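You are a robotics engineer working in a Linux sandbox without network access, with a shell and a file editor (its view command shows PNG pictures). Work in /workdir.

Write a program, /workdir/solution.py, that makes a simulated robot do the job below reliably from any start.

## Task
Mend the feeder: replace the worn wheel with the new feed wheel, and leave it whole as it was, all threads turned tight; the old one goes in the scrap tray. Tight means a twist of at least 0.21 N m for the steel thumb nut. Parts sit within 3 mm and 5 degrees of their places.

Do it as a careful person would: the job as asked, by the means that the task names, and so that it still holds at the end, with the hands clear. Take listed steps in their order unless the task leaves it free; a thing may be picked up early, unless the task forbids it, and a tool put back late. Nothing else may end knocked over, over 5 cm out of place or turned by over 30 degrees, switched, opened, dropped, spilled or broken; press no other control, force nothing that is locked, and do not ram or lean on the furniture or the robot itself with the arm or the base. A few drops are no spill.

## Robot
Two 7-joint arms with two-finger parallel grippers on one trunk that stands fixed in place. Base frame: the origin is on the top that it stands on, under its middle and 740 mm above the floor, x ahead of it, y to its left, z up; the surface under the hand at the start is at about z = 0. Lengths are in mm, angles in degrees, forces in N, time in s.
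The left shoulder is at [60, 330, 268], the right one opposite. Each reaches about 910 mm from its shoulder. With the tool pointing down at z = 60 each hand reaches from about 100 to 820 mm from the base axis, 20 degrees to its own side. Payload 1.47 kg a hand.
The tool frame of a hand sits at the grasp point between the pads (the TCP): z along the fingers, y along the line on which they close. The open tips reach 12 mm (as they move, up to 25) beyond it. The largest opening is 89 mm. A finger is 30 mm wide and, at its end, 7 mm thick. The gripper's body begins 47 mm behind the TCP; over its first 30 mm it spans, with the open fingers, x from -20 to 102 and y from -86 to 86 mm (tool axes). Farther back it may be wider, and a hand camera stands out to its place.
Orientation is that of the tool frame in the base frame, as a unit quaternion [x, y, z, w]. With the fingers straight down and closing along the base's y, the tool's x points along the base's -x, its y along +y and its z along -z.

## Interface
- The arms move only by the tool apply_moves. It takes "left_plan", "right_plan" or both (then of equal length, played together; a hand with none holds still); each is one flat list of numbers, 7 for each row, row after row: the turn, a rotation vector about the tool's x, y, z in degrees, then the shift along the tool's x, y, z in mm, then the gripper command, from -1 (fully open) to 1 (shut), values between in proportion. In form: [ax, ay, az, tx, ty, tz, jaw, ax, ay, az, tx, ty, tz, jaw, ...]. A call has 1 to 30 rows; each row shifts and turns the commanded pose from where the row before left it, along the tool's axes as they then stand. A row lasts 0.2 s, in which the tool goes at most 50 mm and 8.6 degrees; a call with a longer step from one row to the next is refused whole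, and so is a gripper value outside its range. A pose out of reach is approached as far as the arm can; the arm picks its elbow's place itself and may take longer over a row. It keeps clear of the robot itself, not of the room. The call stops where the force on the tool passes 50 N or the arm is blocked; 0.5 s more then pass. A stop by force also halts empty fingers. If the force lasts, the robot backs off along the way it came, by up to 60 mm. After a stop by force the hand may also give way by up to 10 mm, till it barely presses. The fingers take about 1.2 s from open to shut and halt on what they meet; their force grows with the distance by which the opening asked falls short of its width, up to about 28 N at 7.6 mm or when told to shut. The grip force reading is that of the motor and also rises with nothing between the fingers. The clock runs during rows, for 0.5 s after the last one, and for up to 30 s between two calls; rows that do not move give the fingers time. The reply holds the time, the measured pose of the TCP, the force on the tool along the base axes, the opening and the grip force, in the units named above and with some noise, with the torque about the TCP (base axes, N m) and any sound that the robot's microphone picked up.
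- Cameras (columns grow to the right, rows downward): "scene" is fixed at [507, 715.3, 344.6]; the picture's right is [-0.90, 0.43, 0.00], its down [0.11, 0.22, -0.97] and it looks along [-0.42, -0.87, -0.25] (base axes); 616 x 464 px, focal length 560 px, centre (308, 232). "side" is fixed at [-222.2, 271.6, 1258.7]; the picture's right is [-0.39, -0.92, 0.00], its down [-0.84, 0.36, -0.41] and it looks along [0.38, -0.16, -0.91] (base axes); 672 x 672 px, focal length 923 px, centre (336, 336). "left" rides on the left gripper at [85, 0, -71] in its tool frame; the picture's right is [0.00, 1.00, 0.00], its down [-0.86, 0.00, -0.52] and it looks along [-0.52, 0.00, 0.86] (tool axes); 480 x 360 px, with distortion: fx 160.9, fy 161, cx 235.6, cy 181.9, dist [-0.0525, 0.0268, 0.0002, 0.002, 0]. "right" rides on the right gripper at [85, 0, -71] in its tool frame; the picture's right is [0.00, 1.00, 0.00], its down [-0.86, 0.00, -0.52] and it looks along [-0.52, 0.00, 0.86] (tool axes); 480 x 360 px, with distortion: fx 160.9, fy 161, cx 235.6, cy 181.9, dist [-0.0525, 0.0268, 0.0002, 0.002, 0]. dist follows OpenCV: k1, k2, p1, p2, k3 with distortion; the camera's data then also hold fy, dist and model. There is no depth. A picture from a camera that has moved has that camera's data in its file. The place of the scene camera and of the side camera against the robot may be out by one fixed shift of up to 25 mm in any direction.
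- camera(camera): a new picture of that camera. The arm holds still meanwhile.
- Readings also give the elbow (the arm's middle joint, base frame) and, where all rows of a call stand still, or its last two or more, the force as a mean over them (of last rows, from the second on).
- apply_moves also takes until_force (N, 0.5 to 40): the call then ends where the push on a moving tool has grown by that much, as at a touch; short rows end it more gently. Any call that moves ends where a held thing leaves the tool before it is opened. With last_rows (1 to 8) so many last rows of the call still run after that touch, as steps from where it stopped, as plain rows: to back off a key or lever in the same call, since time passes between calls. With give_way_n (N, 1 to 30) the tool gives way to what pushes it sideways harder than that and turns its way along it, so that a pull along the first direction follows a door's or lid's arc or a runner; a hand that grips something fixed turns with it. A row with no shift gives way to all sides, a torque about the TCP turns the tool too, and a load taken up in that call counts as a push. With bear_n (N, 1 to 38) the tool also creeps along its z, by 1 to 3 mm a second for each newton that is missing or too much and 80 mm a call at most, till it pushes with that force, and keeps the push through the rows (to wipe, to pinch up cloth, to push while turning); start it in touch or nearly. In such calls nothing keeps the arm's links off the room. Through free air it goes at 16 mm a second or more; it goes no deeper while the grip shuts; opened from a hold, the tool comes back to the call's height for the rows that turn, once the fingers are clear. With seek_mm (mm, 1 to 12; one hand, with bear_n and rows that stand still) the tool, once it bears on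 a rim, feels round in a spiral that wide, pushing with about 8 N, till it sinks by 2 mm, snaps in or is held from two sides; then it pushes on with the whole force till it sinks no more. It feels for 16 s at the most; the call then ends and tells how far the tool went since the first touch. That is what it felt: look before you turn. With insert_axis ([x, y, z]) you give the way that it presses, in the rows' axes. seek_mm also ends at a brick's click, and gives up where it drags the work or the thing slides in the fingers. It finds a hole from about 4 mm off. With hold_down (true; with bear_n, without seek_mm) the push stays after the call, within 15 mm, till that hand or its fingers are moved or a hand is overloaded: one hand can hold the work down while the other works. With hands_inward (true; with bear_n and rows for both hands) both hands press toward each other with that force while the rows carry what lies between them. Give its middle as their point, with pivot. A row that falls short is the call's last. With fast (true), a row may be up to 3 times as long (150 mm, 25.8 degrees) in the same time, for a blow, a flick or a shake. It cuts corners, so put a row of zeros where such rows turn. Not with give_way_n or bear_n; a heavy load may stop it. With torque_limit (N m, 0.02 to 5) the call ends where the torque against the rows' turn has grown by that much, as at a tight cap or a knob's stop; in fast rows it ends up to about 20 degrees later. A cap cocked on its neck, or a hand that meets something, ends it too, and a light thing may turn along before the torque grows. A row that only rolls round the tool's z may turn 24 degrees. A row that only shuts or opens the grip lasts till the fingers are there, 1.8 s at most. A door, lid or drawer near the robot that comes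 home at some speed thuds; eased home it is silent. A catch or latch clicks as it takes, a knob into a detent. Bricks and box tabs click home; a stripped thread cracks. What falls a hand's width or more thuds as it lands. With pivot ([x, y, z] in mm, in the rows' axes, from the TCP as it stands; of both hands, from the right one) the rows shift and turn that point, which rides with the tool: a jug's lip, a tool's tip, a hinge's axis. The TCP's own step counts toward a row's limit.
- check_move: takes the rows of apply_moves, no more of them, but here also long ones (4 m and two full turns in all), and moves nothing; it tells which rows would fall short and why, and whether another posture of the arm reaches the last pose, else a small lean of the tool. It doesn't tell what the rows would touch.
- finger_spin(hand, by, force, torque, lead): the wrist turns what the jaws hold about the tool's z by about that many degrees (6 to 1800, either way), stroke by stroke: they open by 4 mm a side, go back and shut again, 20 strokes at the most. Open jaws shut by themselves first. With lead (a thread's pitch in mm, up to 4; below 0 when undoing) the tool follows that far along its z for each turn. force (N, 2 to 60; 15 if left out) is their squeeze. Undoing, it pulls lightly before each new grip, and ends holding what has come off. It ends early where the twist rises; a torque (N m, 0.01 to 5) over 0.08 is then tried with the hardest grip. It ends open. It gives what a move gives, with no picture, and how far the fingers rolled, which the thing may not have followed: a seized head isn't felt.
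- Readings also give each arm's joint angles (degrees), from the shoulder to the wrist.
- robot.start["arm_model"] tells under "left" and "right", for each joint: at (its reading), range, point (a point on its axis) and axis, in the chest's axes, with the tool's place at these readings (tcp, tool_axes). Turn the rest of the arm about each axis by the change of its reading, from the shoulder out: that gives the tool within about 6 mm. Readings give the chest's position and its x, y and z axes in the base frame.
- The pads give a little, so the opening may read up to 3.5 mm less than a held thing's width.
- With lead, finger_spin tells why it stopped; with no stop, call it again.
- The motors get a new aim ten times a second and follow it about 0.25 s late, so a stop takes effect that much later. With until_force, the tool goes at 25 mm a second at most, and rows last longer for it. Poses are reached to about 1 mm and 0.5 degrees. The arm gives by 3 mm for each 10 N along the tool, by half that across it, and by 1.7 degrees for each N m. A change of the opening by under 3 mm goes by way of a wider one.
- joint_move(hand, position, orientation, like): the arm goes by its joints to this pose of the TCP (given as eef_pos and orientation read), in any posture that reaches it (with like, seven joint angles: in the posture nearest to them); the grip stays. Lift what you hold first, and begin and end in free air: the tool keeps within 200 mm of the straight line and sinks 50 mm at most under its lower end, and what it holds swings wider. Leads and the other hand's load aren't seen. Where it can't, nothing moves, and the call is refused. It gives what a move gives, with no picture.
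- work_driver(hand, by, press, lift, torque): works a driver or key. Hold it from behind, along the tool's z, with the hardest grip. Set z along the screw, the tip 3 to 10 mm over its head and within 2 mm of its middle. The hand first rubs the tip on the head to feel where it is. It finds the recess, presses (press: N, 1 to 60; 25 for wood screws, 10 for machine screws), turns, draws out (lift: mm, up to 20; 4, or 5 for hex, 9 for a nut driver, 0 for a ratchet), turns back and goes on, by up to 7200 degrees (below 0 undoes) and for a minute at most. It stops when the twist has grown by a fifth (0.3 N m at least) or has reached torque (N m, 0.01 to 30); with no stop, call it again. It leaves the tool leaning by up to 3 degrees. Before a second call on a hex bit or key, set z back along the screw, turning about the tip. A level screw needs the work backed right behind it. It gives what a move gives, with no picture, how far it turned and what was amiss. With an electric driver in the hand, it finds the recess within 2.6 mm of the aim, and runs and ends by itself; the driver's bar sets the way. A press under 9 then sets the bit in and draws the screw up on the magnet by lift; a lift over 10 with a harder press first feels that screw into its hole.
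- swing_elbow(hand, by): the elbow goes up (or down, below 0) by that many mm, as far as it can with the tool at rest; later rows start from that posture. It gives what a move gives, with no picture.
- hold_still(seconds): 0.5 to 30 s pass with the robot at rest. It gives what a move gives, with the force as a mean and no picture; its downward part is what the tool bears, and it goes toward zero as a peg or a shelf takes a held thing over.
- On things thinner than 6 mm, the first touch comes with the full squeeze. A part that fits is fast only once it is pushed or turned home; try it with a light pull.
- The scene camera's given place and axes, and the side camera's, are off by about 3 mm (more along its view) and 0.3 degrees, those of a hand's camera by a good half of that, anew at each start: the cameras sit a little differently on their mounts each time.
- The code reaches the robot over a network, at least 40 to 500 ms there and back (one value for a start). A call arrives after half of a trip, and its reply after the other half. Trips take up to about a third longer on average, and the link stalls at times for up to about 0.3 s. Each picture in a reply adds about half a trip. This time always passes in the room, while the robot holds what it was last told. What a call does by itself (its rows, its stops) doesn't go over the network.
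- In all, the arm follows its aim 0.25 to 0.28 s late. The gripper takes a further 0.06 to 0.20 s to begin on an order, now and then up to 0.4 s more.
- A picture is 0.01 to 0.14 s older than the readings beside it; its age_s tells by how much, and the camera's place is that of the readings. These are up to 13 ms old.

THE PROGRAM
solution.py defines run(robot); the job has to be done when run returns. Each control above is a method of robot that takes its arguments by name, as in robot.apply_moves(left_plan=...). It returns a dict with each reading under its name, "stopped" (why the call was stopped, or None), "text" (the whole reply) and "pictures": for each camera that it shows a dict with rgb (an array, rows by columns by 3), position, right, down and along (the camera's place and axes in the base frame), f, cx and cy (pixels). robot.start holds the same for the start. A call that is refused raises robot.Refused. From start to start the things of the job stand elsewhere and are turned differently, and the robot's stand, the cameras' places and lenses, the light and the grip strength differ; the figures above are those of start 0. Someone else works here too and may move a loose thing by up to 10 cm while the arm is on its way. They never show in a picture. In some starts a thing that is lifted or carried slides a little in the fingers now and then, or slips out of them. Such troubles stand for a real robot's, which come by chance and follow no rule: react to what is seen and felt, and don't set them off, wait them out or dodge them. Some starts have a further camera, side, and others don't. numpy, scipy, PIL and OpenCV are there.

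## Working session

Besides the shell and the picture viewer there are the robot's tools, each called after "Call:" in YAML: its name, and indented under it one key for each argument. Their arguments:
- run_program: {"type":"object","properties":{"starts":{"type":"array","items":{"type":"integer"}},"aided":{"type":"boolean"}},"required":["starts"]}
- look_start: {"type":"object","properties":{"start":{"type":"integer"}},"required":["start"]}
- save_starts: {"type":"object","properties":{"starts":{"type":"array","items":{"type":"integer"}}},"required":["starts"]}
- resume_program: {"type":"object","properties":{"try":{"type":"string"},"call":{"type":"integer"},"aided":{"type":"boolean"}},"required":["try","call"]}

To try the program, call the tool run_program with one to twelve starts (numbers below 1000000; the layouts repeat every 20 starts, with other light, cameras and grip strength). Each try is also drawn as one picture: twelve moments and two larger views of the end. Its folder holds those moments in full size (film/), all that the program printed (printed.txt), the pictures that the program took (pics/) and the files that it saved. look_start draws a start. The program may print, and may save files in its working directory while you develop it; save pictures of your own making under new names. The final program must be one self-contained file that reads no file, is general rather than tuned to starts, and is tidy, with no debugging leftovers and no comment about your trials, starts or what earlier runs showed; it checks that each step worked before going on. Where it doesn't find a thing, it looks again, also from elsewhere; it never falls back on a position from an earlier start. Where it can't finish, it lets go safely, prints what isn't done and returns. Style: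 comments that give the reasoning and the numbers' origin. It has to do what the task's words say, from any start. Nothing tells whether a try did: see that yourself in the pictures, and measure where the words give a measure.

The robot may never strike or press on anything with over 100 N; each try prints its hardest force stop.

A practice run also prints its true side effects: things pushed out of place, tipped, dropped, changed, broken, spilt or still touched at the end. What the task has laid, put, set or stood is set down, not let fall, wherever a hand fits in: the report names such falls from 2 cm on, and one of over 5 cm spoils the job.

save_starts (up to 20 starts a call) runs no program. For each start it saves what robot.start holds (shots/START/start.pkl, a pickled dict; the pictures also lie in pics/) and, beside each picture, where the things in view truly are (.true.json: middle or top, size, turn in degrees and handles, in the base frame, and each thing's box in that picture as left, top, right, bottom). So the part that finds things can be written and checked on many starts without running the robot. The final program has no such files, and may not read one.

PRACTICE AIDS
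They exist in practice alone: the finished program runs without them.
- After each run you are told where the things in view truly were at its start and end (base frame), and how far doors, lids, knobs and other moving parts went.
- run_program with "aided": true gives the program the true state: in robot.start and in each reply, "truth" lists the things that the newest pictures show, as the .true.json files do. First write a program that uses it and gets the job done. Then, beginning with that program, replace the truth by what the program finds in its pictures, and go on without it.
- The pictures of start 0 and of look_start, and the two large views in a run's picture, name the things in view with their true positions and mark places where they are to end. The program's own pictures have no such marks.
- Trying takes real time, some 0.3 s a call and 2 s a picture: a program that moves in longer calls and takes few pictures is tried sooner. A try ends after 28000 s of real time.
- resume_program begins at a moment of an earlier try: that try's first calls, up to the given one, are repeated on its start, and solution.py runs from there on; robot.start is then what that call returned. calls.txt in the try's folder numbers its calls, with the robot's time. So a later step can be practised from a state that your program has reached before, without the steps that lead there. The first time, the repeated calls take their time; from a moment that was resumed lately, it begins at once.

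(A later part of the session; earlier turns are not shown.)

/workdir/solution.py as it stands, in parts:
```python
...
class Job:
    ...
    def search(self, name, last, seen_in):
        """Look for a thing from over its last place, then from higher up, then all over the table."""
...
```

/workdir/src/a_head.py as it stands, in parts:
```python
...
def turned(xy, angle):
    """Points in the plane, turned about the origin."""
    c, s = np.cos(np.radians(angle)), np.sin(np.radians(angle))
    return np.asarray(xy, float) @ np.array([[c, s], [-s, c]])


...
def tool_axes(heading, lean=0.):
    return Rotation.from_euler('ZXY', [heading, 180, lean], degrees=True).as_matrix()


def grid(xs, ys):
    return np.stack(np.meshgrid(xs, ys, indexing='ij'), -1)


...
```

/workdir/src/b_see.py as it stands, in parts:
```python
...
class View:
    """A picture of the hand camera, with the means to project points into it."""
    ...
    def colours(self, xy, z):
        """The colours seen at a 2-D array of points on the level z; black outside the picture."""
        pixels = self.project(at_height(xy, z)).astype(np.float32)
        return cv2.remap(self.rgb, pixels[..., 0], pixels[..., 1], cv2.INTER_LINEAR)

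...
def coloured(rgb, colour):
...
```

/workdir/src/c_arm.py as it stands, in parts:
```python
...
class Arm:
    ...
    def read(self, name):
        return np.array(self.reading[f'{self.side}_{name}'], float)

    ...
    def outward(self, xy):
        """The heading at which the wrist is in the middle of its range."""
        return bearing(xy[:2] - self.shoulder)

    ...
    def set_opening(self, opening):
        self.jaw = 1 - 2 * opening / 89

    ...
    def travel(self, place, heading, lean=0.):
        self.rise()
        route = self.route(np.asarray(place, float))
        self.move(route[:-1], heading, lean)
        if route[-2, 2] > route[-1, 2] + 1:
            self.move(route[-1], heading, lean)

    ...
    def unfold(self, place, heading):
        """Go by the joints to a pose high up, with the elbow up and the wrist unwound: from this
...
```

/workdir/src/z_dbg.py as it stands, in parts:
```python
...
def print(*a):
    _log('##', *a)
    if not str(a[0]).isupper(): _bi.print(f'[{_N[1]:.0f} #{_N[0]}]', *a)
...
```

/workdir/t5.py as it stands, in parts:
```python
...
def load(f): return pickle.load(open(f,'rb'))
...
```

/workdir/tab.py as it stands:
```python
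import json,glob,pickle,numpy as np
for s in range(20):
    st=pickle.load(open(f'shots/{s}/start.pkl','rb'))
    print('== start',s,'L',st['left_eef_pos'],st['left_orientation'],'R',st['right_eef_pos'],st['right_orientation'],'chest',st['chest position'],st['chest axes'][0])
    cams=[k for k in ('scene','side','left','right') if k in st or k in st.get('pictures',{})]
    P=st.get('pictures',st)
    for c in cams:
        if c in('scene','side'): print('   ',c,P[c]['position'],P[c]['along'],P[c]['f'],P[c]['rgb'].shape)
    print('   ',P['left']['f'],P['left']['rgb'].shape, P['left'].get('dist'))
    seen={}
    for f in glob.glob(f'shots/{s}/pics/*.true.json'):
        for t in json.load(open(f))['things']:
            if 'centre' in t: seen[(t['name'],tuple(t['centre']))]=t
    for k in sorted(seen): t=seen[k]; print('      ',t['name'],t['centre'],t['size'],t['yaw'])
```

```bash
cd /workdir; grep -n -A3 -B8 "collar slipped" runs/014_start20/log.txt | cut -c1-260; echo; sed -n '/collar slipped/,+25p' runs/014_start20/log.txt | cut -c1-260; python3 tab.py | grep -E "==|tray|feed wheel|feeder cover" | awk '{ if ($1=="==") printf "\n%s: ", $3; else printf "%s %s %s %s | ", $2, $3,$4,$NF}'; echo
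```

```text
198-201 [341.2] take_off>lift_off>reach_round>settle>move [170.9, 129.2, 95.6] h0.3 tl [-0.1 -0.2] F [0.0, -0.2, 0.3] Tz -0.02 w 35.3 g 0.0  
199-202 [342.1] take_off>lift_off>reach_round>settle>move [169.6, 130.3, 94.3] h-0.0 tl [ 0.2 -0.2] F [-0.4, 0.5, -0.8] Tz 0.02 w 35.3 g 0.1  
200-203 [343.0] take_off>lift_off>reach_round>settle>move [171.0, 130.0, 95.6] h0.0 tl [0.2 0.2] F [-0.5, -0.1, 0.7] Tz 0.0 w 35.3 g 0.1  
201-204 [344.6] take_off>lift_off>grip>jaws [170.9, 130.1, 95.4] h0.0 tl [0.2 0.3] F [-1.2, -0.3, 0.1] Tz 0.01 w 22.0 g 27.6  
202-205 [347.1] take_off>lift_off>feel [170.3, 128.6, 128.5] h0.0 tl [0.3 0.2] F [-0.5, 0.3, 0.2] Tz 0.03 w 22.0 g 27.8  
203-207 [348.6] take_off>park>travel>rise>move [170.5, 129.9, 170.4] h-0.0 tl [ 0.1 -0.1] F [0.0, 0.2, -1.2] Tz -0.02 w 22.0 g 27.6  
204-208 [354.0] take_off>park>travel>move [71.4, 609.6, 170.6] h87.7 tl [-0.  -0.2] F [0.0, 0.0, 0.3] Tz 0.03 w 22.0 g 28.1  
205-209 [356.1] take_off>park>set_down>move [68.9, 611.2, 59.0] h88.1 tl [0.1 0.1] F [-0.6, -0.4, 0.2] Tz -0.01 w 0.0 g 22.9 STOP row 6 (left hand): the held thing left the tool; the commanded pose is now the measured one {'stopped in row 6 (left hand)': 'the 
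206:## Trouble: the collar slipped out of the fingers.
207-210 [357.6] recover>jaws [69.0, 611.3, 59.0] h88.1 tl [0.1 0.1] F [-1.3, 0.0, -0.1] Tz 0.03 w 29.7 g 0.1  
208-211 [359.0] recover>rise>move [69.8, 613.2, 168.7] h88.1 tl [0.  0.2] F [0.5, 1.0, -0.2] Tz 0.0 w 29.7 g 0.0  
209-212 take_off>look PIC 9 [(' cover', 191, 505, 14, 53, 0), (' wheel', 303, 8, 9, -126, 0), ('collar', 70, 611, 9, 0, 0), ('mb nut', 267, 385, 8, 92, 0), ('mb nut', 282, 310, 8, 93, 0), (' wheel', 170, 130, 57, -90, 0)]

## Trouble: the collar slipped out of the fingers.
210 [357.6] recover>jaws [69.0, 611.3, 59.0] h88.1 tl [0.1 0.1] F [-1.3, 0.0, -0.1] Tz 0.03 w 29.7 g 0.1  
211 [359.0] recover>rise>move [69.8, 613.2, 168.7] h88.1 tl [0.  0.2] F [0.5, 1.0, -0.2] Tz 0.0 w 29.7 g 0.0  
212 take_off>look PIC 9 [(' cover', 191, 505, 14, 53, 0), (' wheel', 303, 8, 9, -126, 0), ('collar', 70, 611, 9, 0, 0), ('mb nut', 267, 385, 8, 92, 0), ('mb nut', 282, 310, 8, 93, 0), (' wheel', 170, 130, 57, -90, 0)]
213 [363.6] scrap>lift_off>reach_round>travel>move [168.5, 126.6, 171.7] h0.0 tl [0.2 0.1] F [1.0, -0.2, 0.2] Tz 0.0 w 64.1 g 0.0  
214 [364.8] scrap>lift_off>reach_round>travel>move [170.2, 130.6, 108.8] h0.1 tl [-0.5 -0. ] F [0.7, 0.4, -0.1] Tz 0.03 w 64.1 g 0.0  
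215 [365.7] scrap>lift_off>reach_round>settle>move [171.4, 130.5, 97.2] h-0.3 tl [ 0.2 -0.1] F [-0.2, 0.2, -0.5] Tz 0.02 w 64.1 g 0.1  
216 [366.7] scrap>lift_off>reach_round>settle>move [171.0, 130.0, 97.5] h0.1 tl [ 0.2 -0.2] F [-0.9, -0.1, 0.1] Tz 0.03 w 64.1 g 0.0  
217 [369.2] scrap>lift_off>reach_round>feel [171.4, 129.6, 72.2] h0.1 tl [ 0.2 -0.1] F [0.2, -0.6, 0.3] Tz 0.04 w 64.1 g 0.1  
218 [370.3] scrap>lift_off>reach_round>settle>move [170.8, 130.2, 73.0] h0.1 tl [-0.3 -0.1] F [0.2, -0.4, -0.5] Tz 0.02 w 64.1 g 0.0  
219 [371.2] scrap>lift_off>reach_round>settle>move [170.8, 130.1, 73.0] h0.1 tl [ 0.2 -0.2] F [-0.1, -0.5, 1.1] Tz -0.01 w 64.1 g 0.1  
220 [373.1] scrap>lift_off>grip>jaws [170.8, 129.8, 73.3] h-0.2 tl [0.3 0.2] F [0.1, -0.3, 0.0] Tz 0.02 w 52.0 g 27.2  
221 [376.4] scrap>lift_off>feel [171.4, 129.5, 124.5] h-0.2 tl [0.3 0.2] F [0.1, 0.6, -0.7] Tz -0.02 w 52.0 g 27.9  
223 [377.9] scrap>travel>rise>move [171.3, 130.2, 170.3] h-0.2 tl [ 0.2 -0.2] F [0.8, 0.3, -2.2] Tz 0.0 w 52.0 g 27.0  
224 [382.3] scrap>travel>move [262.3, -164.1, 169.1] h230.6 tl [0.1 0.2] F [0.7, -0.1, -2.0] Tz 0.0 w 52.0 g 27.2  
225 scrap>look PIC 10 [(' cover', 191, 505, 14, 53, 0), (' wheel', 303, 8, 9, -126, 0), ('collar', 70, 611, 9, 0, 0), ('collar', 223, 130, 75, -90, 0), ('mb nut', 267, 385, 8, 92, 0), ('mb nut', 282, 310, 8, 93, 0), (' wheel', 263, -163, 153, 141, 1), ('p tray
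227 [387.0] scrap>travel>move [258.8, -168.7, 171.6] h-8.9 tl [-0.1 -0.2] F [-0.6, 0.5, -0.8] Tz -0.01 w 52.0 g 27.2  
228 scrap>look PIC 11 [(' cover', 191, 505, 14, 53, 0), (' wheel', 303, 8, 9, -126, 0), ('collar', 223, 130, 75, -90, 0), ('mb nut', 267, 385, 8, 92, 0), ('mb nut', 282, 310, 8, 93, 0), (' wheel', 258, -169, 155, -99, 1), ('p tray', 258, -168, 14, -69, 0)]
229 [389.4] scrap>set_down>move [259.4, -169.8, 41.9] h-9.1 tl [0.  0.2] F [0.3, 0.3, -1.5] Tz -0.01 w 52.0 g 27.6  
230 [391.9] scrap>set_down>feel [258.9, -169.6, 29.2] h-9.2 tl [0.  0.2] F [0.4, -2.3, -0.4] Tz 0.0 w 52.0 g 27.3 STOP row 9 (left hand): the force on the tool changed by as much as was asked; the commanded pose now lies on the row's line {'stopped in row 9 (l
231 [393.2] scrap>set_down>feel [258.8, -169.5, 29.2] h-9.2 tl [0.  0.3] F [0.4, -0.2, 0.6] Tz 0.01 w 52.0 g 28.1 STOP row 3 (left hand): the force on the tool changed by as much as was asked; the commanded pose now lies on the row's line {'stopped in row 3 (l
232 [395.1] scrap>set_down>jaws [258.8, -169.5, 29.2] h-9.2 tl [0.  0.3] F [0.1, -0.2, 0.5] Tz -0.01 w 64.5 g 0.0  
233 [396.8] scrap>set_down>rise>move [258.5, -169.6, 170.4] h-9.2 tl [-0.  -0.2] F [0.1, 0.0, -0.3] Tz -0.01 w 64.5 g 0.0  
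234 scrap>in_tray>look PIC 12 [(' cover', 191, 505, 14, 53, 0), (' wheel', 303, 8, 9, -126, 0), ('collar', 223, 130, 75, -90, 0), ('mb nut', 267, 385, 8, 92, 0), ('mb nut', 282, 310, 8, 93, 0), (' wheel', 258, -169, 13, -99, 0), ('p tray', 259, -169, 14, -69, 
236 [399.8] put_on>fetch>pick_up>travel>move [305.5, 7.5, 170.3] h-36.0 tl [ 0.  -0.3] F [0.8, 1.0, -0.4] Tz 0.0 w 65.9 g 0.1  
237 put_on>fetch>pick_up>look PIC 13 [(' cover', 191, 505, 14, 53, 0), (' wheel', 303, 8, 9, -126, 0), ('collar', 223, 130, 75, -90, 0), ('mb nut', 267, 385, 8, 92, 0), ('mb nut', 282, 310, 8, 93, 0), (' wheel', 258, -169, 13, -99, 0), ('p tray', 259, -169, 14

0: wheel [303.0, 8.0, -126.0 | cover [193.0, 130.0, -90.0 | tray [258.0, -168.0, -69.0 | 
1: wheel [161.0, 31.0, -168.0 | cover [293.0, 180.0, -90.0 | tray [401.0, -95.0, -76.0 | 
2: wheel [151.0, -26.0, 170.0 | cover [193.0, 130.0, -90.0 | 
3: wheel [136.0, -68.0, 161.0 | cover [143.0, 130.0, -90.0 | tray [178.0, -239.0, -87.0 | 
4: wheel [134.0, 77.0, 125.0 | cover [293.0, 130.0, -90.0 | tray [271.0, -101.0, -82.0 | 
5: wheel [155.0, 8.0, 61.0 | cover [293.0, 130.0, -90.0 | tray [321.0, -140.0, -164.0 | 
6: wheel [77.0, 218.0, -60.0 | cover [243.0, 180.0, -90.0 | tray [180.0, -135.0, -47.0 | 
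7: wheel [141.0, 39.0, -130.0 | cover [293.0, 80.0, -90.0 | tray [356.0, -127.0, -93.0 | 
8: wheel [183.0, 1.0, -23.0 | cover [343.0, 80.0, -90.0 | tray [178.0, -112.0, 179.0 | 
9: wheel [238.0, 79.0, 87.0 | cover [293.0, 230.0, -90.0 | 
10: wheel [282.0, -15.0, 134.0 | cover [293.0, 180.0, -90.0 | 
11: wheel [116.0, -38.0, 42.0 | cover [343.0, 80.0, -90.0 | tray [325.0, -136.0, 166.0 | 
12: wheel [236.0, -18.0, 19.0 | cover [243.0, 180.0, -90.0 | tray [253.0, -194.0, -68.0 | 
13: wheel [58.0, 237.0, -20.0 | cover [193.0, 130.0, -90.0 | 
14: wheel [395.0, 3.0, -62.0 | cover [293.0, 230.0, -90.0 | tray [250.0, -53.0, -97.0 | 
15: wheel [324.0, -79.0, -161.0 | cover [293.0, 130.0, -90.0 | tray [189.0, -177.0, 35.0 | 
16: wheel [190.0, 53.0, 98.0 | cover [343.0, 180.0, -90.0 | tray [296.0, -136.0, -95.0 | 
17: wheel [173.0, 125.0, -156.0 | cover [343.0, 130.0, -90.0 | tray [148.0, -72.0, -163.0 | 
18: wheel [326.0, 12.0, 127.0 | cover [343.0, 180.0, -90.0 | 
19: wheel [162.0, -11.0, 81.0 | cover [243.0, 180.0, -90.0 | tray [263.0, -133.0, -101.0 | 
```

View /workdir/runs/014_start33/film.png

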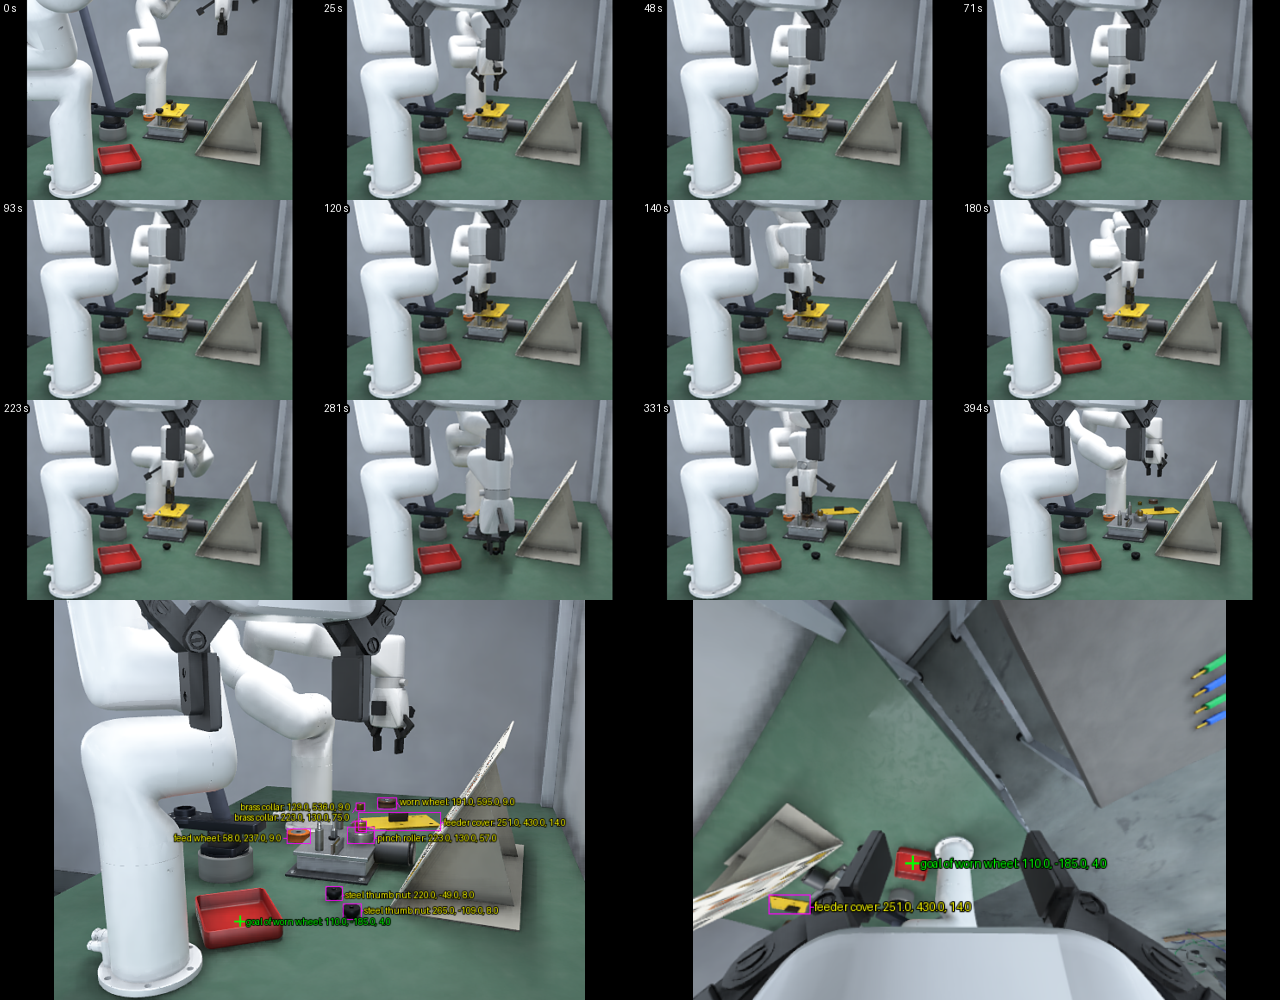

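```bash
cd /workdir; python3 -c "
import pickle
s=pickle.load(open('shots/0/start.pkl','rb'))
for k,v in s['arm_model'].items():
    print(k)
    print(v)
"; grep -m3 'CHK' runs/014_start33/log.txt; grep -v CHK runs/014_start33/log.txt | head -12 | cut -c1-250; cat pr.sh; sed -n 1,12p runs/014_start33/calls.txt | cut -c1-250
```

```text
left
{'at': [64.29, -45.77, -25.19, 125.29, -17.91, 97.25, -136.18], 'range': [[-175.0, 175.0], [-116.0, 118.0], [-175.0, 175.0], [-3.0, 181.0], [-175.0, 175.0], [-95.0, 178.0], [-175.0, 175.0]], 'point': [[60.0, 330.0, 0.0], [60.0, 330.0, 0.0], [-31.1, 519.2, 204.4], [3.4, 499.0, 238.5], [258.5, 287.5, 354.9], [258.5, 287.5, 354.9], [313.3, 234.9, 257.9]], 'axis': [[0.0, 0.0, -1.0], [0.901, 0.4338, 0.0], [0.3109, -0.6456, -0.6976], [0.6865, 0.6601, -0.3049], [-0.7161, 0.6865, -0.1262], [0.692, 0.7219, 0.0001], [-0.0001, 0.0, 1.0]], 'slides': [False, False, False, False, False, False, False], 'tcp': [313.3, 234.9, 108.1], 'tool_axes': [[-1.0, -0.0005, -0.0001], [-0.0005, 1.0, 0.0], [0.0001, 0.0, -1.0]]}
right
{'at': [37.01, -8.39, 3.72, 111.58, 0.56, 76.79, -139.46], 'range': [[-175.0, 175.0], [-116.0, 118.0], [-175.0, 175.0], [-3.0, 181.0], [-175.0, 175.0], [-95.0, 178.0], [-175.0, 175.0]], 'point': [[60.0, -330.0, 0.0], [60.0, -330.0, 0.0], [25.9, -355.7, 289.9], [65.2, -321.8, 297.5], [331.5, -92.9, 294.7], [331.5, -92.9, 294.7], [389.2, -43.4, 197.7]], 'axis': [[0.0, 0.0, 1.0], [-0.602, 0.7985, 0.0], [-0.1165, -0.0878, 0.9893], [-0.652, 0.7582, -0.0095], [0.7396, 0.6331, -0.2285], [-0.6503, 0.7597, 0.0], [0.0, 0.0001, -1.0]], 'slides': [False, False, False, False, False, False, False], 'tcp': [389.2, -43.4, 47.9], 'tool_axes': [[-1.0, -0.0004, 0.0], [-0.0004, 1.0, 0.0001], [0.0, 0.0001, -1.0]]}
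227 scrap>choose>reaches CHK left hand would fall short: row 7, 8, 9 (row 7: the arm would meet the other arm; short by 29.0 mm and 1.0 degrees; no clear posture reaches the last pose from here; it does with the tool turned by [2
228 scrap>choose>reaches CHK left hand would fall short: row 7, 8, 9 (row 7: the arm would meet the other arm; short by 19.0 mm and 2.0 degrees; no clear posture reaches the last pose from here; it does with the tool turned by [-
229 scrap>choose>reaches CHK left hand would fall short: row 7, 8, 9 (row 7: the arm would meet the other arm; short by 12.0 mm and 1.0 degrees; no clear posture reaches the last pose from here; it does with the tool turned by [-
1 [0.9] make_ready>unfold>move [549.7, -330.2, 356.9] h180.0 tl [0. 0.] F [0.5, -0.2, 1.3] Tz -0.01 w 88.8 g 0.1  
2 [4.7] make_ready>unfold [329.7, -560.6, 349.3] h-40.2 tl [-0.1  0. ] F [-0.2, -0.1, 0.0] Tz 0.0 w 88.8 g 0.0  
3 [5.6] make_ready>unfold>move [352.5, 299.9, 377.6] h180.0 tl [0. 0.] F [-0.5, 0.2, 1.2] Tz -0.01 w 88.8 g 0.1  
4 [10.2] make_ready>unfold [289.9, 100.0, 349.6] h-0.2 tl [0.1 0.2] F [0.4, 0.1, 0.5] Tz -0.05 w 88.8 g 0.0  
5 [11.2] survey>overviews>look_at>travel>move [290.0, 100.2, 349.6] h0.2 tl [-0.3 -0. ] F [0.8, 0.5, -0.6] Tz 0.03 w 88.8 g 0.0  
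6 [12.0] survey>overviews>look_at>travel>move [290.9, 100.0, 320.7] h0.2 tl [ 0.2 -0.3] F [0.0, 0.1, 0.4] Tz 0.0 w 88.8 g 0.0  
7 survey>overviews>look_at>look PIC 1 [(' cover', 193, 130, 98, -90, 0), (' wheel', 58, 237, 9, -20, 0), ('mb nut', 162, 202, 97, -90, 0), ('mb nut', 162, 58, 97, -90, 0), (' wheel', 170, 130, 57, -90, 0)]
8 [16.0] survey>overviews>look_at>travel>move [230.4, 200.0, 320.4] h-89.8 tl [ 0.1 -0.1] F [-0.4, 0.4, 0.0] Tz -0.04 w 88.8 g 0.0  
9 survey>overviews>look_at>look PIC 2 [(' cover', 193, 130, 98, -90, 0), (' wheel', 58, 237, 9, -20, 0), ('mb nut', 162, 202, 97, -90, 0), ('mb nut', 162, 58, 97, -90, 0), (' wheel', 170, 130, 57, -90, 0)]
10 [19.2] survey>travel>move [239.2, 143.8, 320.5] h193.9 tl [-0.2  0.3] F [-0.1, 0.2, -0.5] Tz -0.03 w 49.8 g 0.0  
11 [20.9] survey>travel>move [239.8, 142.8, 169.5] h193.4 tl [ 0.3 -0.2] F [0.3, -0.7, 0.3] Tz -0.02 w 49.8 g 0.1  
12 survey>look PIC 3 [(' cover', 193, 130, 98, -90, 0), (' wheel', 58, 237, 9, -20, 0), ('mb nut', 162, 202, 97, -90, 0), ('mb nut', 162, 58, 97, -90, 0), (' wheel', 170, 130, 57, -90, 0), ('p tray', 110, -185, 14, -55, 0)]
#!/bin/bash
d=${1:-$(ls -d runs/*/ | tail -1)}
sed 's/ J\[[^]]*\]//' $d/printed.txt | cut -c1-${2:-260}
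1 0.9 s apply_moves
2 4.7 s joint_move
3 5.6 s apply_moves
4 10.2 s joint_move
5 11.2 s apply_moves
6 12.0 s apply_moves
7 12.2 s camera
8 16.0 s apply_moves
9 16.1 s camera
10 19.2 s apply_moves
11 20.9 s apply_moves
12 21.1 s camera
```

```bash
cd /workdir; cat > e11.py <<'EOF'

def run(robot):
    np.set_printoptions(precision=1, suppress=True, linewidth=250)
    L, R = Arm(robot, 'left'), Arm(robot, 'right')
    R.unfold(np.array([330., -560., 350]), -40.)
    L.reading = R.reading
    L.unfold(np.array([290., 100., 350]), 0.)
    L.set_opening(64)
    L.travel([230, -60, 200], -66)
    f = open('log.txt', 'w')
    for az, rad in ((-40, 350), (-70, 300), (-90, 300), (-110, 300), (-10, 400), (10, 450)):
        R.reading = L.reading
        try:
            R.unfold(np.r_[R.shoulder + turned((rad, 0), az), 350], az)
        except Exception as e:
            print(az, 'refused', e); continue
        L.reading = R.reading
        print(az, R.reading['right_joint angles'], R.reading['right_elbow'])
        for t in ((110, -185), (97, -155), (178, -239), (120, -165), (178, -219)):
            out = []
            for tw in (-125, -90, -45, 0, 45, 90, 125):
                h = L.outward(np.array(t)) + tw
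                rows = L.rows(np.array([[*t, 170.]]), h, 0, 60., 20.)
                rows.append([0, 0, 0, 0, 0, 141, L.jaw])
                r = robot.check_move(left_plan=[float(v) for row in rows for v in row])['text']
                f.write(f'{az} {t} {tw} {r}\n')
                import re
                m = re.search(r'short by ([\d.]+)', r)
                out.append('ok' if 'fall short' not in r else ('B' if f'row {len(rows)} (' in r or f'(row {len(rows)}:' in r else 'T') + m.group(1))
            print('   ', t, *out)
EOF
cat src/a_head.py src/c_arm.py e11.py > solution.py
```

```text
(no output)
```

Call:
run_program:
  starts: [33]

```text
start 33: the program ran to its end; ended at 67 s after 228 calls; force stops 0; side effects: none; picture: runs/015_start33/film.png
truly, at the start (base frame, mm): feeder cover middle [193.0, 130.0, 98.0], turned -90.0 degrees; feed wheel middle [58.0, 237.0, 9.0], turned -20.0 degrees; pinch roller middle [223.0, 130.0, 57.0], turned -90.0 degrees; steel thumb nut middle [162.0, 202.0, 97.0], turned -90.0 degrees; steel thumb nut middle [162.0, 58.0, 97.0], turned -90.0 degrees; worn wheel middle [170.0, 130.0, 57.0], turned -90.0 degrees; scrap tray top [110.0, -185.0, 4.0], turned -55.0 degrees; leaflet middle [425.0, 129.0, 133.0], turned -94.0 degrees
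truly, at the end (base frame, mm): feeder cover middle [193.0, 130.0, 98.0], turned -90.0 degrees; feed wheel middle [58.0, 237.0, 9.0], turned -20.0 degrees; pinch roller middle [223.0, 130.0, 57.0], turned -90.0 degrees; steel thumb nut middle [162.0, 202.0, 97.0], turned -90.0 degrees; steel thumb nut middle [162.0, 58.0, 97.0], turned -90.0 degrees; worn wheel middle [170.0, 130.0, 57.0], turned -90.0 degrees; scrap tray top [110.0, -185.0, 4.0], turned -55.0 degrees; scrap tray middle [110.0, -185.0, 14.0], turned -55.0 degrees; leaflet middle [425.0, 129.0, 133.0], turned -94.0 degrees
-40 [-40.2, -24.8, 0.1, 120.9, 0.1, 83.8, -0.3] [-0.1, -282.4, 558.8]
    (110, -185) T25.0 T13.0 T7.0 T7.0 T46.0 T14.0 T10.0
    (97, -155) T9.0 T17.0 T43.0 T7.0 T20.0 T21.0 T6.0
    (178, -239) T20.0 T14.0 T32.0 T4.0 T27.0 T7.0 T25.0
    (120, -165) T10.0 T28.0 T38.0 T48.0 T21.0 T31.0 T11.0
    (178, -219) T10.0 T8.0 T13.0 T36.0 T57.0 T30.0 T12.0
-70 [-67.7, -34.6, -1.7, 127.8, -1.0, 86.7, 1.0] [15.5, -216.2, 536.8]
    (110, -185) T3.0 T18.0 T38.0 T9.0 T62.0 T18.0 T19.0
    (97, -155) T3.0 T23.0 T25.0 T48.0 T37.0 T43.0 T31.0
    (178, -239) T5.0 T9.0 T47.0 T10.0 T10.0 T14.0 T20.0
    (120, -165) T6.0 T24.0 T16.0 T46.0 T41.0 T39.0 T24.0
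    (178, -219) T10.0 T27.0 T22.0 T43.0 T43.0 T33.0 T8.0
-90 [-86.9, -34.5, -2.1, 127.9, -1.2, 86.6, 1.6] [52.9, -203.3, 538.6]
    (110, -185) T20.0 T6.0 T21.0 T5.0 T5.0 T20.0 T6.0
    (97, -155) T8.0 T23.0 T9.0 T51.0 T50.0 T9.0 T22.0
    (178, -239) T9.0 T26.0 T35.0 T18.0 T25.0 T32.0 T25.0
    (120, -165) T22.0 T15.0 T42.0 T42.0 T42.0 T41.0 T15.0
    (178, -219) T18.0 T11.0 T5.0 T48.0 T57.0 T15.0 T10.0
-110 [-106.5, -34.5, -2.6, 127.7, -1.3, 86.8, 1.4] [93.6, -211.3, 539.5]
    (110, -185) T10.0 T17.0 T34.0 T17.0 T17.0 T32.0 T17.0
    (97, -155) T5.0 T19.0 T5.0 T48.0 T48.0 T5.0 T19.0
    (178, -239) T12.0 T20.0 T36.0 T36.0 T36.0 T7.0 T20.0
    (120, -165) T11.0 T25.0 T12.0 T52.0 T52.0 T11.0 T25.0
    (178, -219) T23.0 T9.0 T10.0 T9.0 T9.0 T32.0 T8.0
-10 [-10.1, -15.0, 0.3, 112.5, -0.2, 82.6, 0.3] [34.0, -325.4, 566.8]
    (110, -185) T6.0 T5.0 T32.0 T33.0 T56.0 T41.0 T7.0
    (97, -155) T9.0 T25.0 T32.0 T34.0 T24.0 T33.0 T15.0
    (178, -239) T24.0 T17.0 T30.0 T38.0 B18.0 T10.0 T4.0
    (120, -165) T20.0 T21.0 T21.0 T10.0 T32.0 T10.0 T18.0
    (178, -219) T14.0 T13.0 T30.0 T23.0 ok B131.0 ok
10 [8.5, -5.8, 1.3, 103.3, 0.1, 82.2, -0.1] [82.7, -327.5, 560.4]
    (110, -185) T17.0 T15.0 T14.0 T17.0 T35.0 T12.0 T22.0
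    (97, -155) T14.0 T6.0 T13.0 T17.0 T17.0 ok T8.0
    (178, -239) T9.0 T26.0 T20.0 ok B16.0 ok ok
    (120, -165) ok T27.0 T40.0 ok T10.0 ok ok
    (178, -219) ok T12.0 T7.0 ok ok ok ok
```

```bash
cd /workdir; cat > fk.py <<'EOF'
import pickle, numpy as np
from scipy.spatial.transform import Rotation as Ro
from scipy.optimize import least_squares
s=pickle.load(open('shots/0/start.pkl','rb'))
def fk(side,q):
    m=s['arm_model'][side]; R=np.eye(3); t=np.zeros(3); pts=[]
    for a,p,ax,qi in zip(m['at'],m['point'],m['axis'],q):
        p=np.array(p); ax=np.array(ax)/np.linalg.norm(ax)
        pts.append(R@p+t+(0,0,268))
        r=Ro.from_rotvec(ax*np.radians(qi-a)).as_matrix()
        t=R@(p-r@p)+t; R=R@r
    return R@np.array(m['tcp'])+t+(0,0,268), R@np.array(m['tool_axes']).T, np.array(pts)
def ik(side,pos,heading,j1,q0):
    T=Ro.from_euler('ZXY',[heading,180,0],degrees=True).as_matrix()
    def f(q):
        p,R,_=fk(side,q); return np.r_[p-pos,10*Ro.from_matrix(R@T.T).as_rotvec(degrees=True),3*(q[0]-j1)]
    r=least_squares(f,q0); return r.x,r.cost
if __name__=='__main__':
    np.set_printoptions(precision=0,suppress=True)
    for pos in ((420,-470,350),(450,-520,350),(400,-560,350)):
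      for j1 in (-90,-110,-130,-150):
        q,c=ik('right',np.array(pos),-30,j1,[j1,30,70,110,30,80,0]); print(pos,q,round(c,2),fk('right',q)[2][[3,4]].ravel())
EOF
python3 fk.py
```

```text
(420, -470, 350) [-90. -33.  50. 114.  25.  89. -15.] 0.0 [ 100. -196.  531.  366. -416.  597.]
(420, -470, 350) [-110.  -51.   55.  112.   40.  100.  -29.] 0.0 [ 171. -150.  477.  381. -405.  597.]
(420, -470, 350) [-130.  -73.   49.  109.   56.  120.  -44.] 0.0 [ 263. -149.  388.  399. -397.  597.]
(420, -470, 350) [-150.  -90.   35.  106.   69.  142.  -56.] 0.0 [ 329. -210.  311.  415. -394.  597.]
(450, -520, 350) [-90. -17.  55. 106.  14.  84.  -8.] 0.0 [ 103. -275.  557.  390. -474.  597.]
(450, -520, 350) [-110.  -30.   65.  105.   27.   89.  -19.] 0.0 [ 148. -227.  533.  400. -463.  597.]
(450, -520, 350) [-130.   23.  118.  105.  -20.   86.   21.] 0.0 [  36. -431.  547.  375. -509.  597.]
(450, -520, 350) [-150.  -81.   46.   99.   70.  131.  -50.] 0.0 [ 324. -221.  351.  437. -445.  597.]
(400, -560, 350) [-90. -20.  46. 110.  15.  84. -17.] 0.0 [  98. -262.  555.  348. -504.  597.]
(400, -560, 350) [-110.  -31.   57.  109.   26.   89.  -27.] 0.0 [ 145. -225.  533.  359. -496.  597.]
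(400, -560, 350) [-130.  -52.   59.  107.   44.  102.  -43.] 0.0 [ 232. -194.  469.  378. -487.  597.]
(400, -560, 350) [-150.  -76.   48.  104.   62.  125.  -58.] 0.0 [ 319. -226.  372.  397. -484.  597.]
```

```bash
cd /workdir; cat > fk2.py <<'EOF'
from fk import *
np.set_printoptions(precision=0,suppress=True,linewidth=200)
for pos in ((450,-520,350),(500,-480,350),(480,-560,350)):
  for j1 in (-110,-130,-150):
    for j2 in (30,50):
        q,c=ik('right',np.array(pos),-30,j1,[j1,j2,120,105,-j2,90,20]); print(pos,q,round(c,2),fk('right',q)[2][[2,3,4]].ravel())
EOF
python3 fk2.py
```

```text
(450, -520, 350) [-110.   45.  116.  103.  -40.   98.   38.] 0.0 [ -10. -524.  476.   39. -525.  492.  375. -530.  597.]
(450, -520, 350) [-110.   45.  116.  103.  -40.   98.   38.] 0.0 [ -10. -524.  476.   39. -525.  492.  375. -530.  597.]
(450, -520, 350) [-130.   23.  118.  105.  -20.   86.   21.] 0.0 [ -14. -418.  537.   36. -431.  547.  375. -509.  597.]
(450, -520, 350) [-130.   23.  118.  105.  -20.   86.   21.] 0.0 [ -14. -418.  537.   36. -431.  547.  375. -509.  597.]
(450, -520, 350) [-150.   14.  131.  106.  -11.   83.   13.] 0.0 [  -1. -365.  552.   47. -383.  561.  377. -498.  597.]
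(450, -520, 350) [-150.   14.  131.  106.  -11.   83.   13.] 0.0 [  -1. -365.  552.   47. -383.  561.  377. -498.  597.]
(500, -480, 350) [-110.   19.  104.   99.  -18.   86.   26.] 0.0 [  28. -418.  546.   80. -425.  549.  424. -474.  597.]
(500, -480, 350) [-110.   19.  104.   99.  -18.   86.   26.] 0.0 [  28. -418.  546.   80. -425.  549.  424. -474.  597.]
(500, -480, 350) [-130.    6.  115.  100.   -6.   83.   16.] 0.0 [  39. -355.  559.   89. -369.  562.  426. -462.  597.]
(500, -480, 350) [-130.    6.  115.  100.   -6.   83.   16.] 0.0 [  39. -355.  559.   89. -369.  562.  426. -462.  597.]
(500, -480, 350) [-150.    4.  133.  100.   -3.   83.   13.] 0.0 [  43. -340.  560.   93. -355.  563.  427. -458.  597.]
(500, -480, 350) [-150.    4.  133.  100.   -3.   83.   13.] 0.0 [  43. -340.  560.   93. -355.  563.  427. -458.  597.]
(480, -560, 350) [-110.   22.   97.   96.  -22.   87.   18.] 0.0 [  22. -435.  539.   73. -447.  541.  405. -545.  597.]
(480, -560, 350) [-110.   22.   97.   96.  -22.   87.   18.] 0.0 [  22. -435.  539.   73. -447.  541.  405. -545.  597.]
(480, -560, 350) [-130.   -1.  101.   97.    1.   83.    0.] 0.0 [  64. -326.  561.  109. -351.  561.  414. -523.  597.]
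(480, -560, 350) [-130.   -1.  101.   97.    1.   83.    0.] 0.0 [  64. -326.  561.  109. -351.  561.  414. -523.  597.]
(480, -560, 350) [-150.   -0.  121.   97.    0.   83.    1.] 0.0 [  62. -329.  561.  108. -354.  561.  413. -523.  597.]
(480, -560, 350) [-150.   -0.  121.   97.    0.   83.    1.] 0.0 [  62. -329.  561.  108. -354.  561.  413. -523.  597.]
```

```bash
cd /workdir; python3 - <<'EOF'
s=open('e11.py').read()
a=s.index("    for az, rad in"); b=s.index("        L.reading = R.reading\n        print")
s=s[:a]+'''    for az, (pos, like) in enumerate((((450, -520, 350), [-110, 45, 116, 103, -40, 98, 38]), ((400, -520, 350), [-130, 45, 135, 110, -35, 90, 38]), ((450, -520, 350), [-90, 55, 100, 103, -50, 110, 45]))):
        try:
            R.reading = robot.joint_move(hand='right', position=list(map(float, pos)), like=list(map(float, like)), orientation=Rotation.from_matrix(tool_axes(-30)).as_quat().tolist())
        except Exception as e:
            print(az, 'refused', e); continue
'''+s[b:]
s=s.replace("    R.unfold(np.array([330., -560., 350]), -40.)\n","    R.unfold(np.array([450., -520., 350]), -30.)\n")
open('e12.py','w').write(s)
EOF
cat src/a_head.py src/c_arm.py e12.py > solution.py
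```

```text
(no output)
```

Call:
run_program:
  starts: [33]

```text
start 33: the program ran to its end; ended at 38 s after 114 calls; force stops 2, the hardest at 71 N; side effects: none; picture: runs/016_start33/film.png
truly, at the start (base frame, mm): feeder cover middle [193.0, 130.0, 98.0], turned -90.0 degrees; feed wheel middle [58.0, 237.0, 9.0], turned -20.0 degrees; pinch roller middle [223.0, 130.0, 57.0], turned -90.0 degrees; steel thumb nut middle [162.0, 202.0, 97.0], turned -90.0 degrees; steel thumb nut middle [162.0, 58.0, 97.0], turned -90.0 degrees; worn wheel middle [170.0, 130.0, 57.0], turned -90.0 degrees; scrap tray top [110.0, -185.0, 4.0], turned -55.0 degrees; leaflet middle [425.0, 129.0, 133.0], turned -94.0 degrees
truly, at the end (base frame, mm): feeder cover middle [193.0, 130.0, 98.0], turned -90.0 degrees; feed wheel middle [58.0, 237.0, 9.0], turned -20.0 degrees; pinch roller middle [223.0, 130.0, 57.0], turned -90.0 degrees; steel thumb nut middle [162.0, 202.0, 97.0], turned -90.0 degrees; steel thumb nut middle [162.0, 58.0, 97.0], turned -90.0 degrees; worn wheel middle [170.0, 130.0, 57.0], turned -90.0 degrees; scrap tray top [110.0, -185.0, 4.0], turned -55.0 degrees; scrap tray middle [110.0, -185.0, 14.0], turned -55.0 degrees; leaflet middle [425.0, 129.0, 133.0], turned -94.0 degrees
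0 [-44.6, -4.0, 26.5, 106.1, -4.4, 76.8, 14.3] [96.0, -332.8, 560.8]
    (110, -185) T25.0 T9.0 T7.0 T10.0 T31.0 T10.0 T28.0
    (97, -155) ok T12.0 T37.0 T7.0 ok T11.0 ok
    (178, -239) T17.0 T15.0 T36.0 T4.0 T25.0 T5.0 T22.0
    (120, -165) T7.0 T13.0 T36.0 T51.0 T3.0 T27.0 ok
    (178, -219) T22.0 T9.0 T17.0 T35.0 T56.0 T24.0 T10.0
1 [-48.4, -8.2, 28.8, 114.0, -0.4, 65.5, 8.7] [82.5, -316.1, 566.8]
    (110, -185) T24.0 T9.0 T7.0 T10.0 T29.0 T9.0 T27.0
    (97, -155) ok T8.0 T36.0 T6.0 ok T9.0 ok
    (178, -239) T17.0 T15.0 T38.0 T51.0 T25.0 T3.0 T21.0
    (120, -165) T6.0 T13.0 T36.0 T51.0 ok T26.0 ok
    (178, -219) T21.0 T8.0 T17.0 T33.0 T54.0 T24.0 T9.0
2 [-105.7, 51.0, 117.4, 102.7, -45.2, 102.1, 41.9] [50.0, -549.2, 474.5]
    (110, -185) ok ok T26.0 T17.0 ok ok ok
    (97, -155) ok ok ok ok ok ok ok
    (178, -239) ok T19.0 T47.0 T15.0 B16.0 ok ok
    (120, -165) ok ok ok ok ok ok ok
    (178, -219) ok ok T28.0 T4.0 ok ok ok
```

View /workdir/runs/016_start33/film.png

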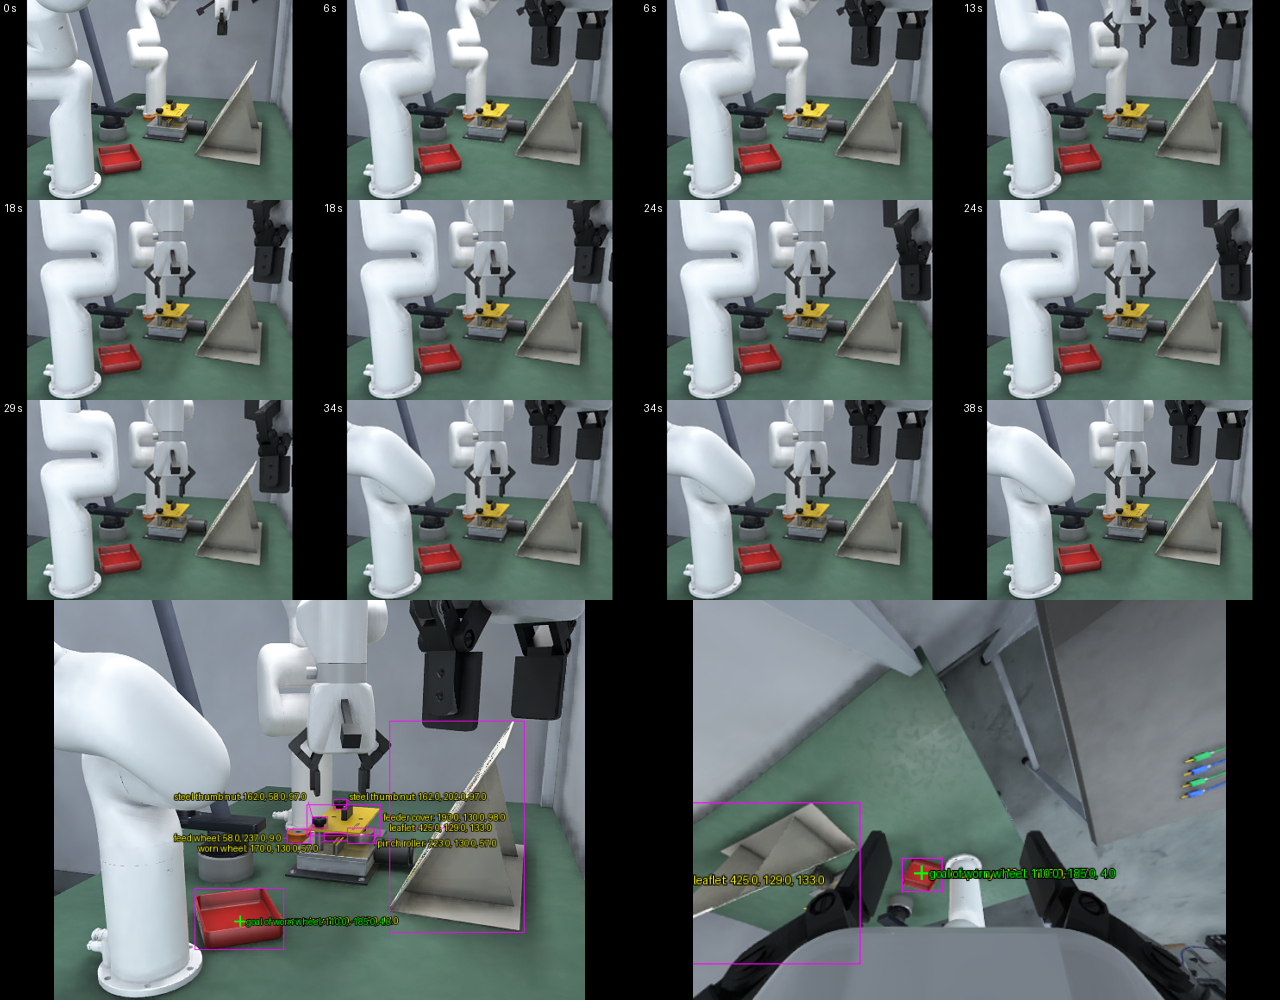

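```bash
cd /workdir; grep -v check_move runs/016_start33/calls.txt; cat runs/016_start33/printed.txt | head -5; cat > fk3.py <<'EOF'
from fk import *
np.set_printoptions(precision=0,suppress=True,linewidth=200)
for q in ([-44.6, -4.0, 26.5, 106.1, -4.4, 76.8, 14.3],[-48.4, -8.2, 28.8, 114.0, -0.4, 65.5, 8.7],[-105.7, 51.0, 117.4, 102.7, -45.2, 102.1, 41.9]):
    p,R,pts=fk('right',q); print(p,R[:,2]*57,R[:,0]*57)
EOF
python3 fk3.py
```

```text
1 0.9 s apply_moves
2 4.7 s joint_move
3 5.6 s apply_moves
4 10.3 s joint_move
5 12.8 s apply_moves
6 14.3 s apply_moves
7 16.2 s joint_move
43 23.6 s joint_move
79 32.3 s joint_move
0 [-44.6, -4.0, 26.5, 106.1, -4.4, 76.8, 14.3] [96.0, -332.8, 560.8]
    (110, -185) T25.0 T9.0 T7.0 T10.0 T31.0 T10.0 T28.0
    (97, -155) ok T12.0 T37.0 T7.0 ok T11.0 ok
    (178, -239) T17.0 T15.0 T36.0 T4.0 T25.0 T5.0 T22.0
    (120, -165) T7.0 T13.0 T36.0 T51.0 T3.0 T27.0 ok
[ 496. -489.  320.] [ -1.  -6. -57.] [ 49. -30.   2.]
[ 506. -490.  306.] [  6.  -7. -56.] [ 50. -26.   8.]
[ 450. -519.  350.] [  0.  -0. -57.] [ 49. -29.   0.]
```

```bash
cd /workdir; cat t5.py | head -30; cat > w1.py <<'EOF'
import pickle,glob
exec(open('src/a_head.py').read()); exec(open('src/b_see.py').read())
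tiles=[]
for n in range(20):
    s=pickle.load(open(f'shots/{n}/start.pkl','rb'))
    g=grid(np.arange(1000,-300,-5.),np.arange(900,-900,-5.))
    img=np.zeros(g.shape[:2]+(3,),np.float32); res=[]
    for c in ('left','right'):
        v=View(s['pictures'][c],np.zeros(6)); col=v.colours(g,0); m=coloured(col,'mat')
        img=np.where((m|(img.sum(-1)==0))[...,None],col,img)
    m=coloured(img,'mat'); m=cv2.morphologyEx(m.astype(np.uint8),cv2.MORPH_OPEN,np.ones((7,7),np.uint8))>0
    print(n,'far x',g[m][:,0].max(),'y',g[m][:,1].min(),g[m][:,1].max(),'hands',s['left_eef_pos'],s['right_eef_pos'])
    tiles.append(cv2.resize((img.clip(0,1)*255).astype(np.uint8),None,fx=.7,fy=.7))
from PIL import Image
Image.fromarray(np.vstack([np.hstack(tiles[i:i+5]) for i in range(0,20,5)])).save('v/walls.png')
EOF
python3 w1.py
```

```text
import pickle,glob,json,time,sys
exec(open('src/a_head.py').read()+open('src/b_see.py').read())
np.set_printoptions(precision=2,suppress=True,linewidth=200)
cover=Part('cover','yellow',103,4,(),0,0,())
wheel=Part('feed wheel','orange',26,18,(),0,0,())
worn=Part('worn wheel','brown',26,18,(),0,0,())
collar=Part('brass collar','brass',11,17,(),0,0,())
nut=Part('steel thumb nut','black',14,16,(),0,0,())
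def load(f): return pickle.load(open(f,'rb'))
if __name__=='__main__':
  for d in sorted(glob.glob('runs/012_*')):
    T=load(d+'/T.pkl');c=np.array(T['feeder cover']['centre'][:2]);w=T['feed wheel'];tr=T['scrap tray']
    V={n:View(load(f'{d}/{n}.pkl')['pictures']['left'],np.zeros(6)) for n in ('ov0','ov1','cal0','cal1','cal2','wh0') if glob.glob(f'{d}/{n}.pkl')}
    t=time.time()
    ps=[spot_cover(V[n],cover,84,np.array([250,100.])) for n in('ov0','ov1')]
    print(d,[None if p is None else p[:4]-[*c,88,0] for p in ps],time.time()-t); t=time.time()
    p,fo,m=fit_part([V[n] for n in V if n!='wh0'],cover,ps[0] if ps[0] is not None else ps[1],(5,5,0,2,0,0),True)
    print('  cal',p[:4]-[*c,88,0],fo,m,time.time()-t)
    for n,v in V.items():
        v.set_mount(m); t=time.time()
        r=spot_round(v,wheel,0,np.array([250,100.]),450); q=spot_tray(v,np.array([250,100.]))
        print('  ',n,[np.r_[p[:2]-w['centre'][:2],wrap(p[3]-w['yaw']-30,60)] for p in r],q and (q[0]-tr['centre'][:2],round(wrap(q[1]-tr['yaw']-90,180)),q[2]),round(time.time()-t,2))
0 far x 625.0 y -550.0 740.0 hands [313.1, 234.9, 376.1] [389.1, -43.3, 315.9]
1 far x 730.0 y -500.0 800.0 hands [436.4, 486.6, 369.5] [462.0, -22.0, 338.3]
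2 far x 630.0 y -550.0 740.0 hands [438.2, 392.0, 309.8] [462.7, 5.9, 319.4]
3 far x 580.0 y -550.0 770.0 hands [438.2, 499.5, 375.0] [433.7, -330.1, 357.0]
4 far x 725.0 y -545.0 750.0 hands [349.3, 303.8, 376.2] [532.3, -33.9, 292.0]
5 far x 725.0 y -555.0 745.0 hands [395.5, 348.9, 300.3] [380.4, -93.0, 320.9]
6 far x 680.0 y -505.0 800.0 hands [440.6, 496.7, 340.5] [319.0, 31.5, 367.8]
7 far x 725.0 y -600.0 685.0 hands [351.7, 172.6, 342.3] [383.8, -75.2, 292.2]
8 far x 785.0 y -605.0 700.0 hands [357.6, 159.5, 365.8] [383.7, -78.2, 364.0]
9 far x 725.0 y -445.0 845.0 hands [351.3, 536.0, 373.8] [462.7, 4.4, 359.2]
10 far x 720.0 y -495.0 795.0 hands [424.0, 480.5, 291.4] [462.9, 2.1, 295.2]
11 far x 775.0 y -600.0 690.0 hands [342.5, 189.8, 365.2] [379.7, -96.1, 308.3]
12 far x 675.0 y -500.0 795.0 hands [387.6, 489.4, 378.2] [462.7, -11.6, 311.9]
13 far x 630.0 y -545.0 745.0 hands [392.6, 346.0, 393.3] [549.7, -330.3, 357.1]
14 far x 725.0 y -445.0 840.0 hands [372.9, 521.0, 316.7] [388.6, 47.3, 308.6]
15 far x 725.0 y -545.0 745.0 hands [508.2, 412.5, 297.1] [388.6, -47.8, 302.9]
16 far x 775.0 y -500.0 795.0 hands [400.2, 354.0, 325.1] [390.2, -31.6, 329.5]
17 far x 780.0 y -545.0 745.0 hands [361.4, 289.1, 349.3] [461.8, -31.4, 313.1]
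18 far x 780.0 y -505.0 795.0 hands [373.7, 272.3, 295.4] [391.6, 3.3, 384.3]
19 far x 680.0 y -500.0 795.0 hands [393.3, 507.3, 299.8] [463.0, 5.2, 302.1]
```

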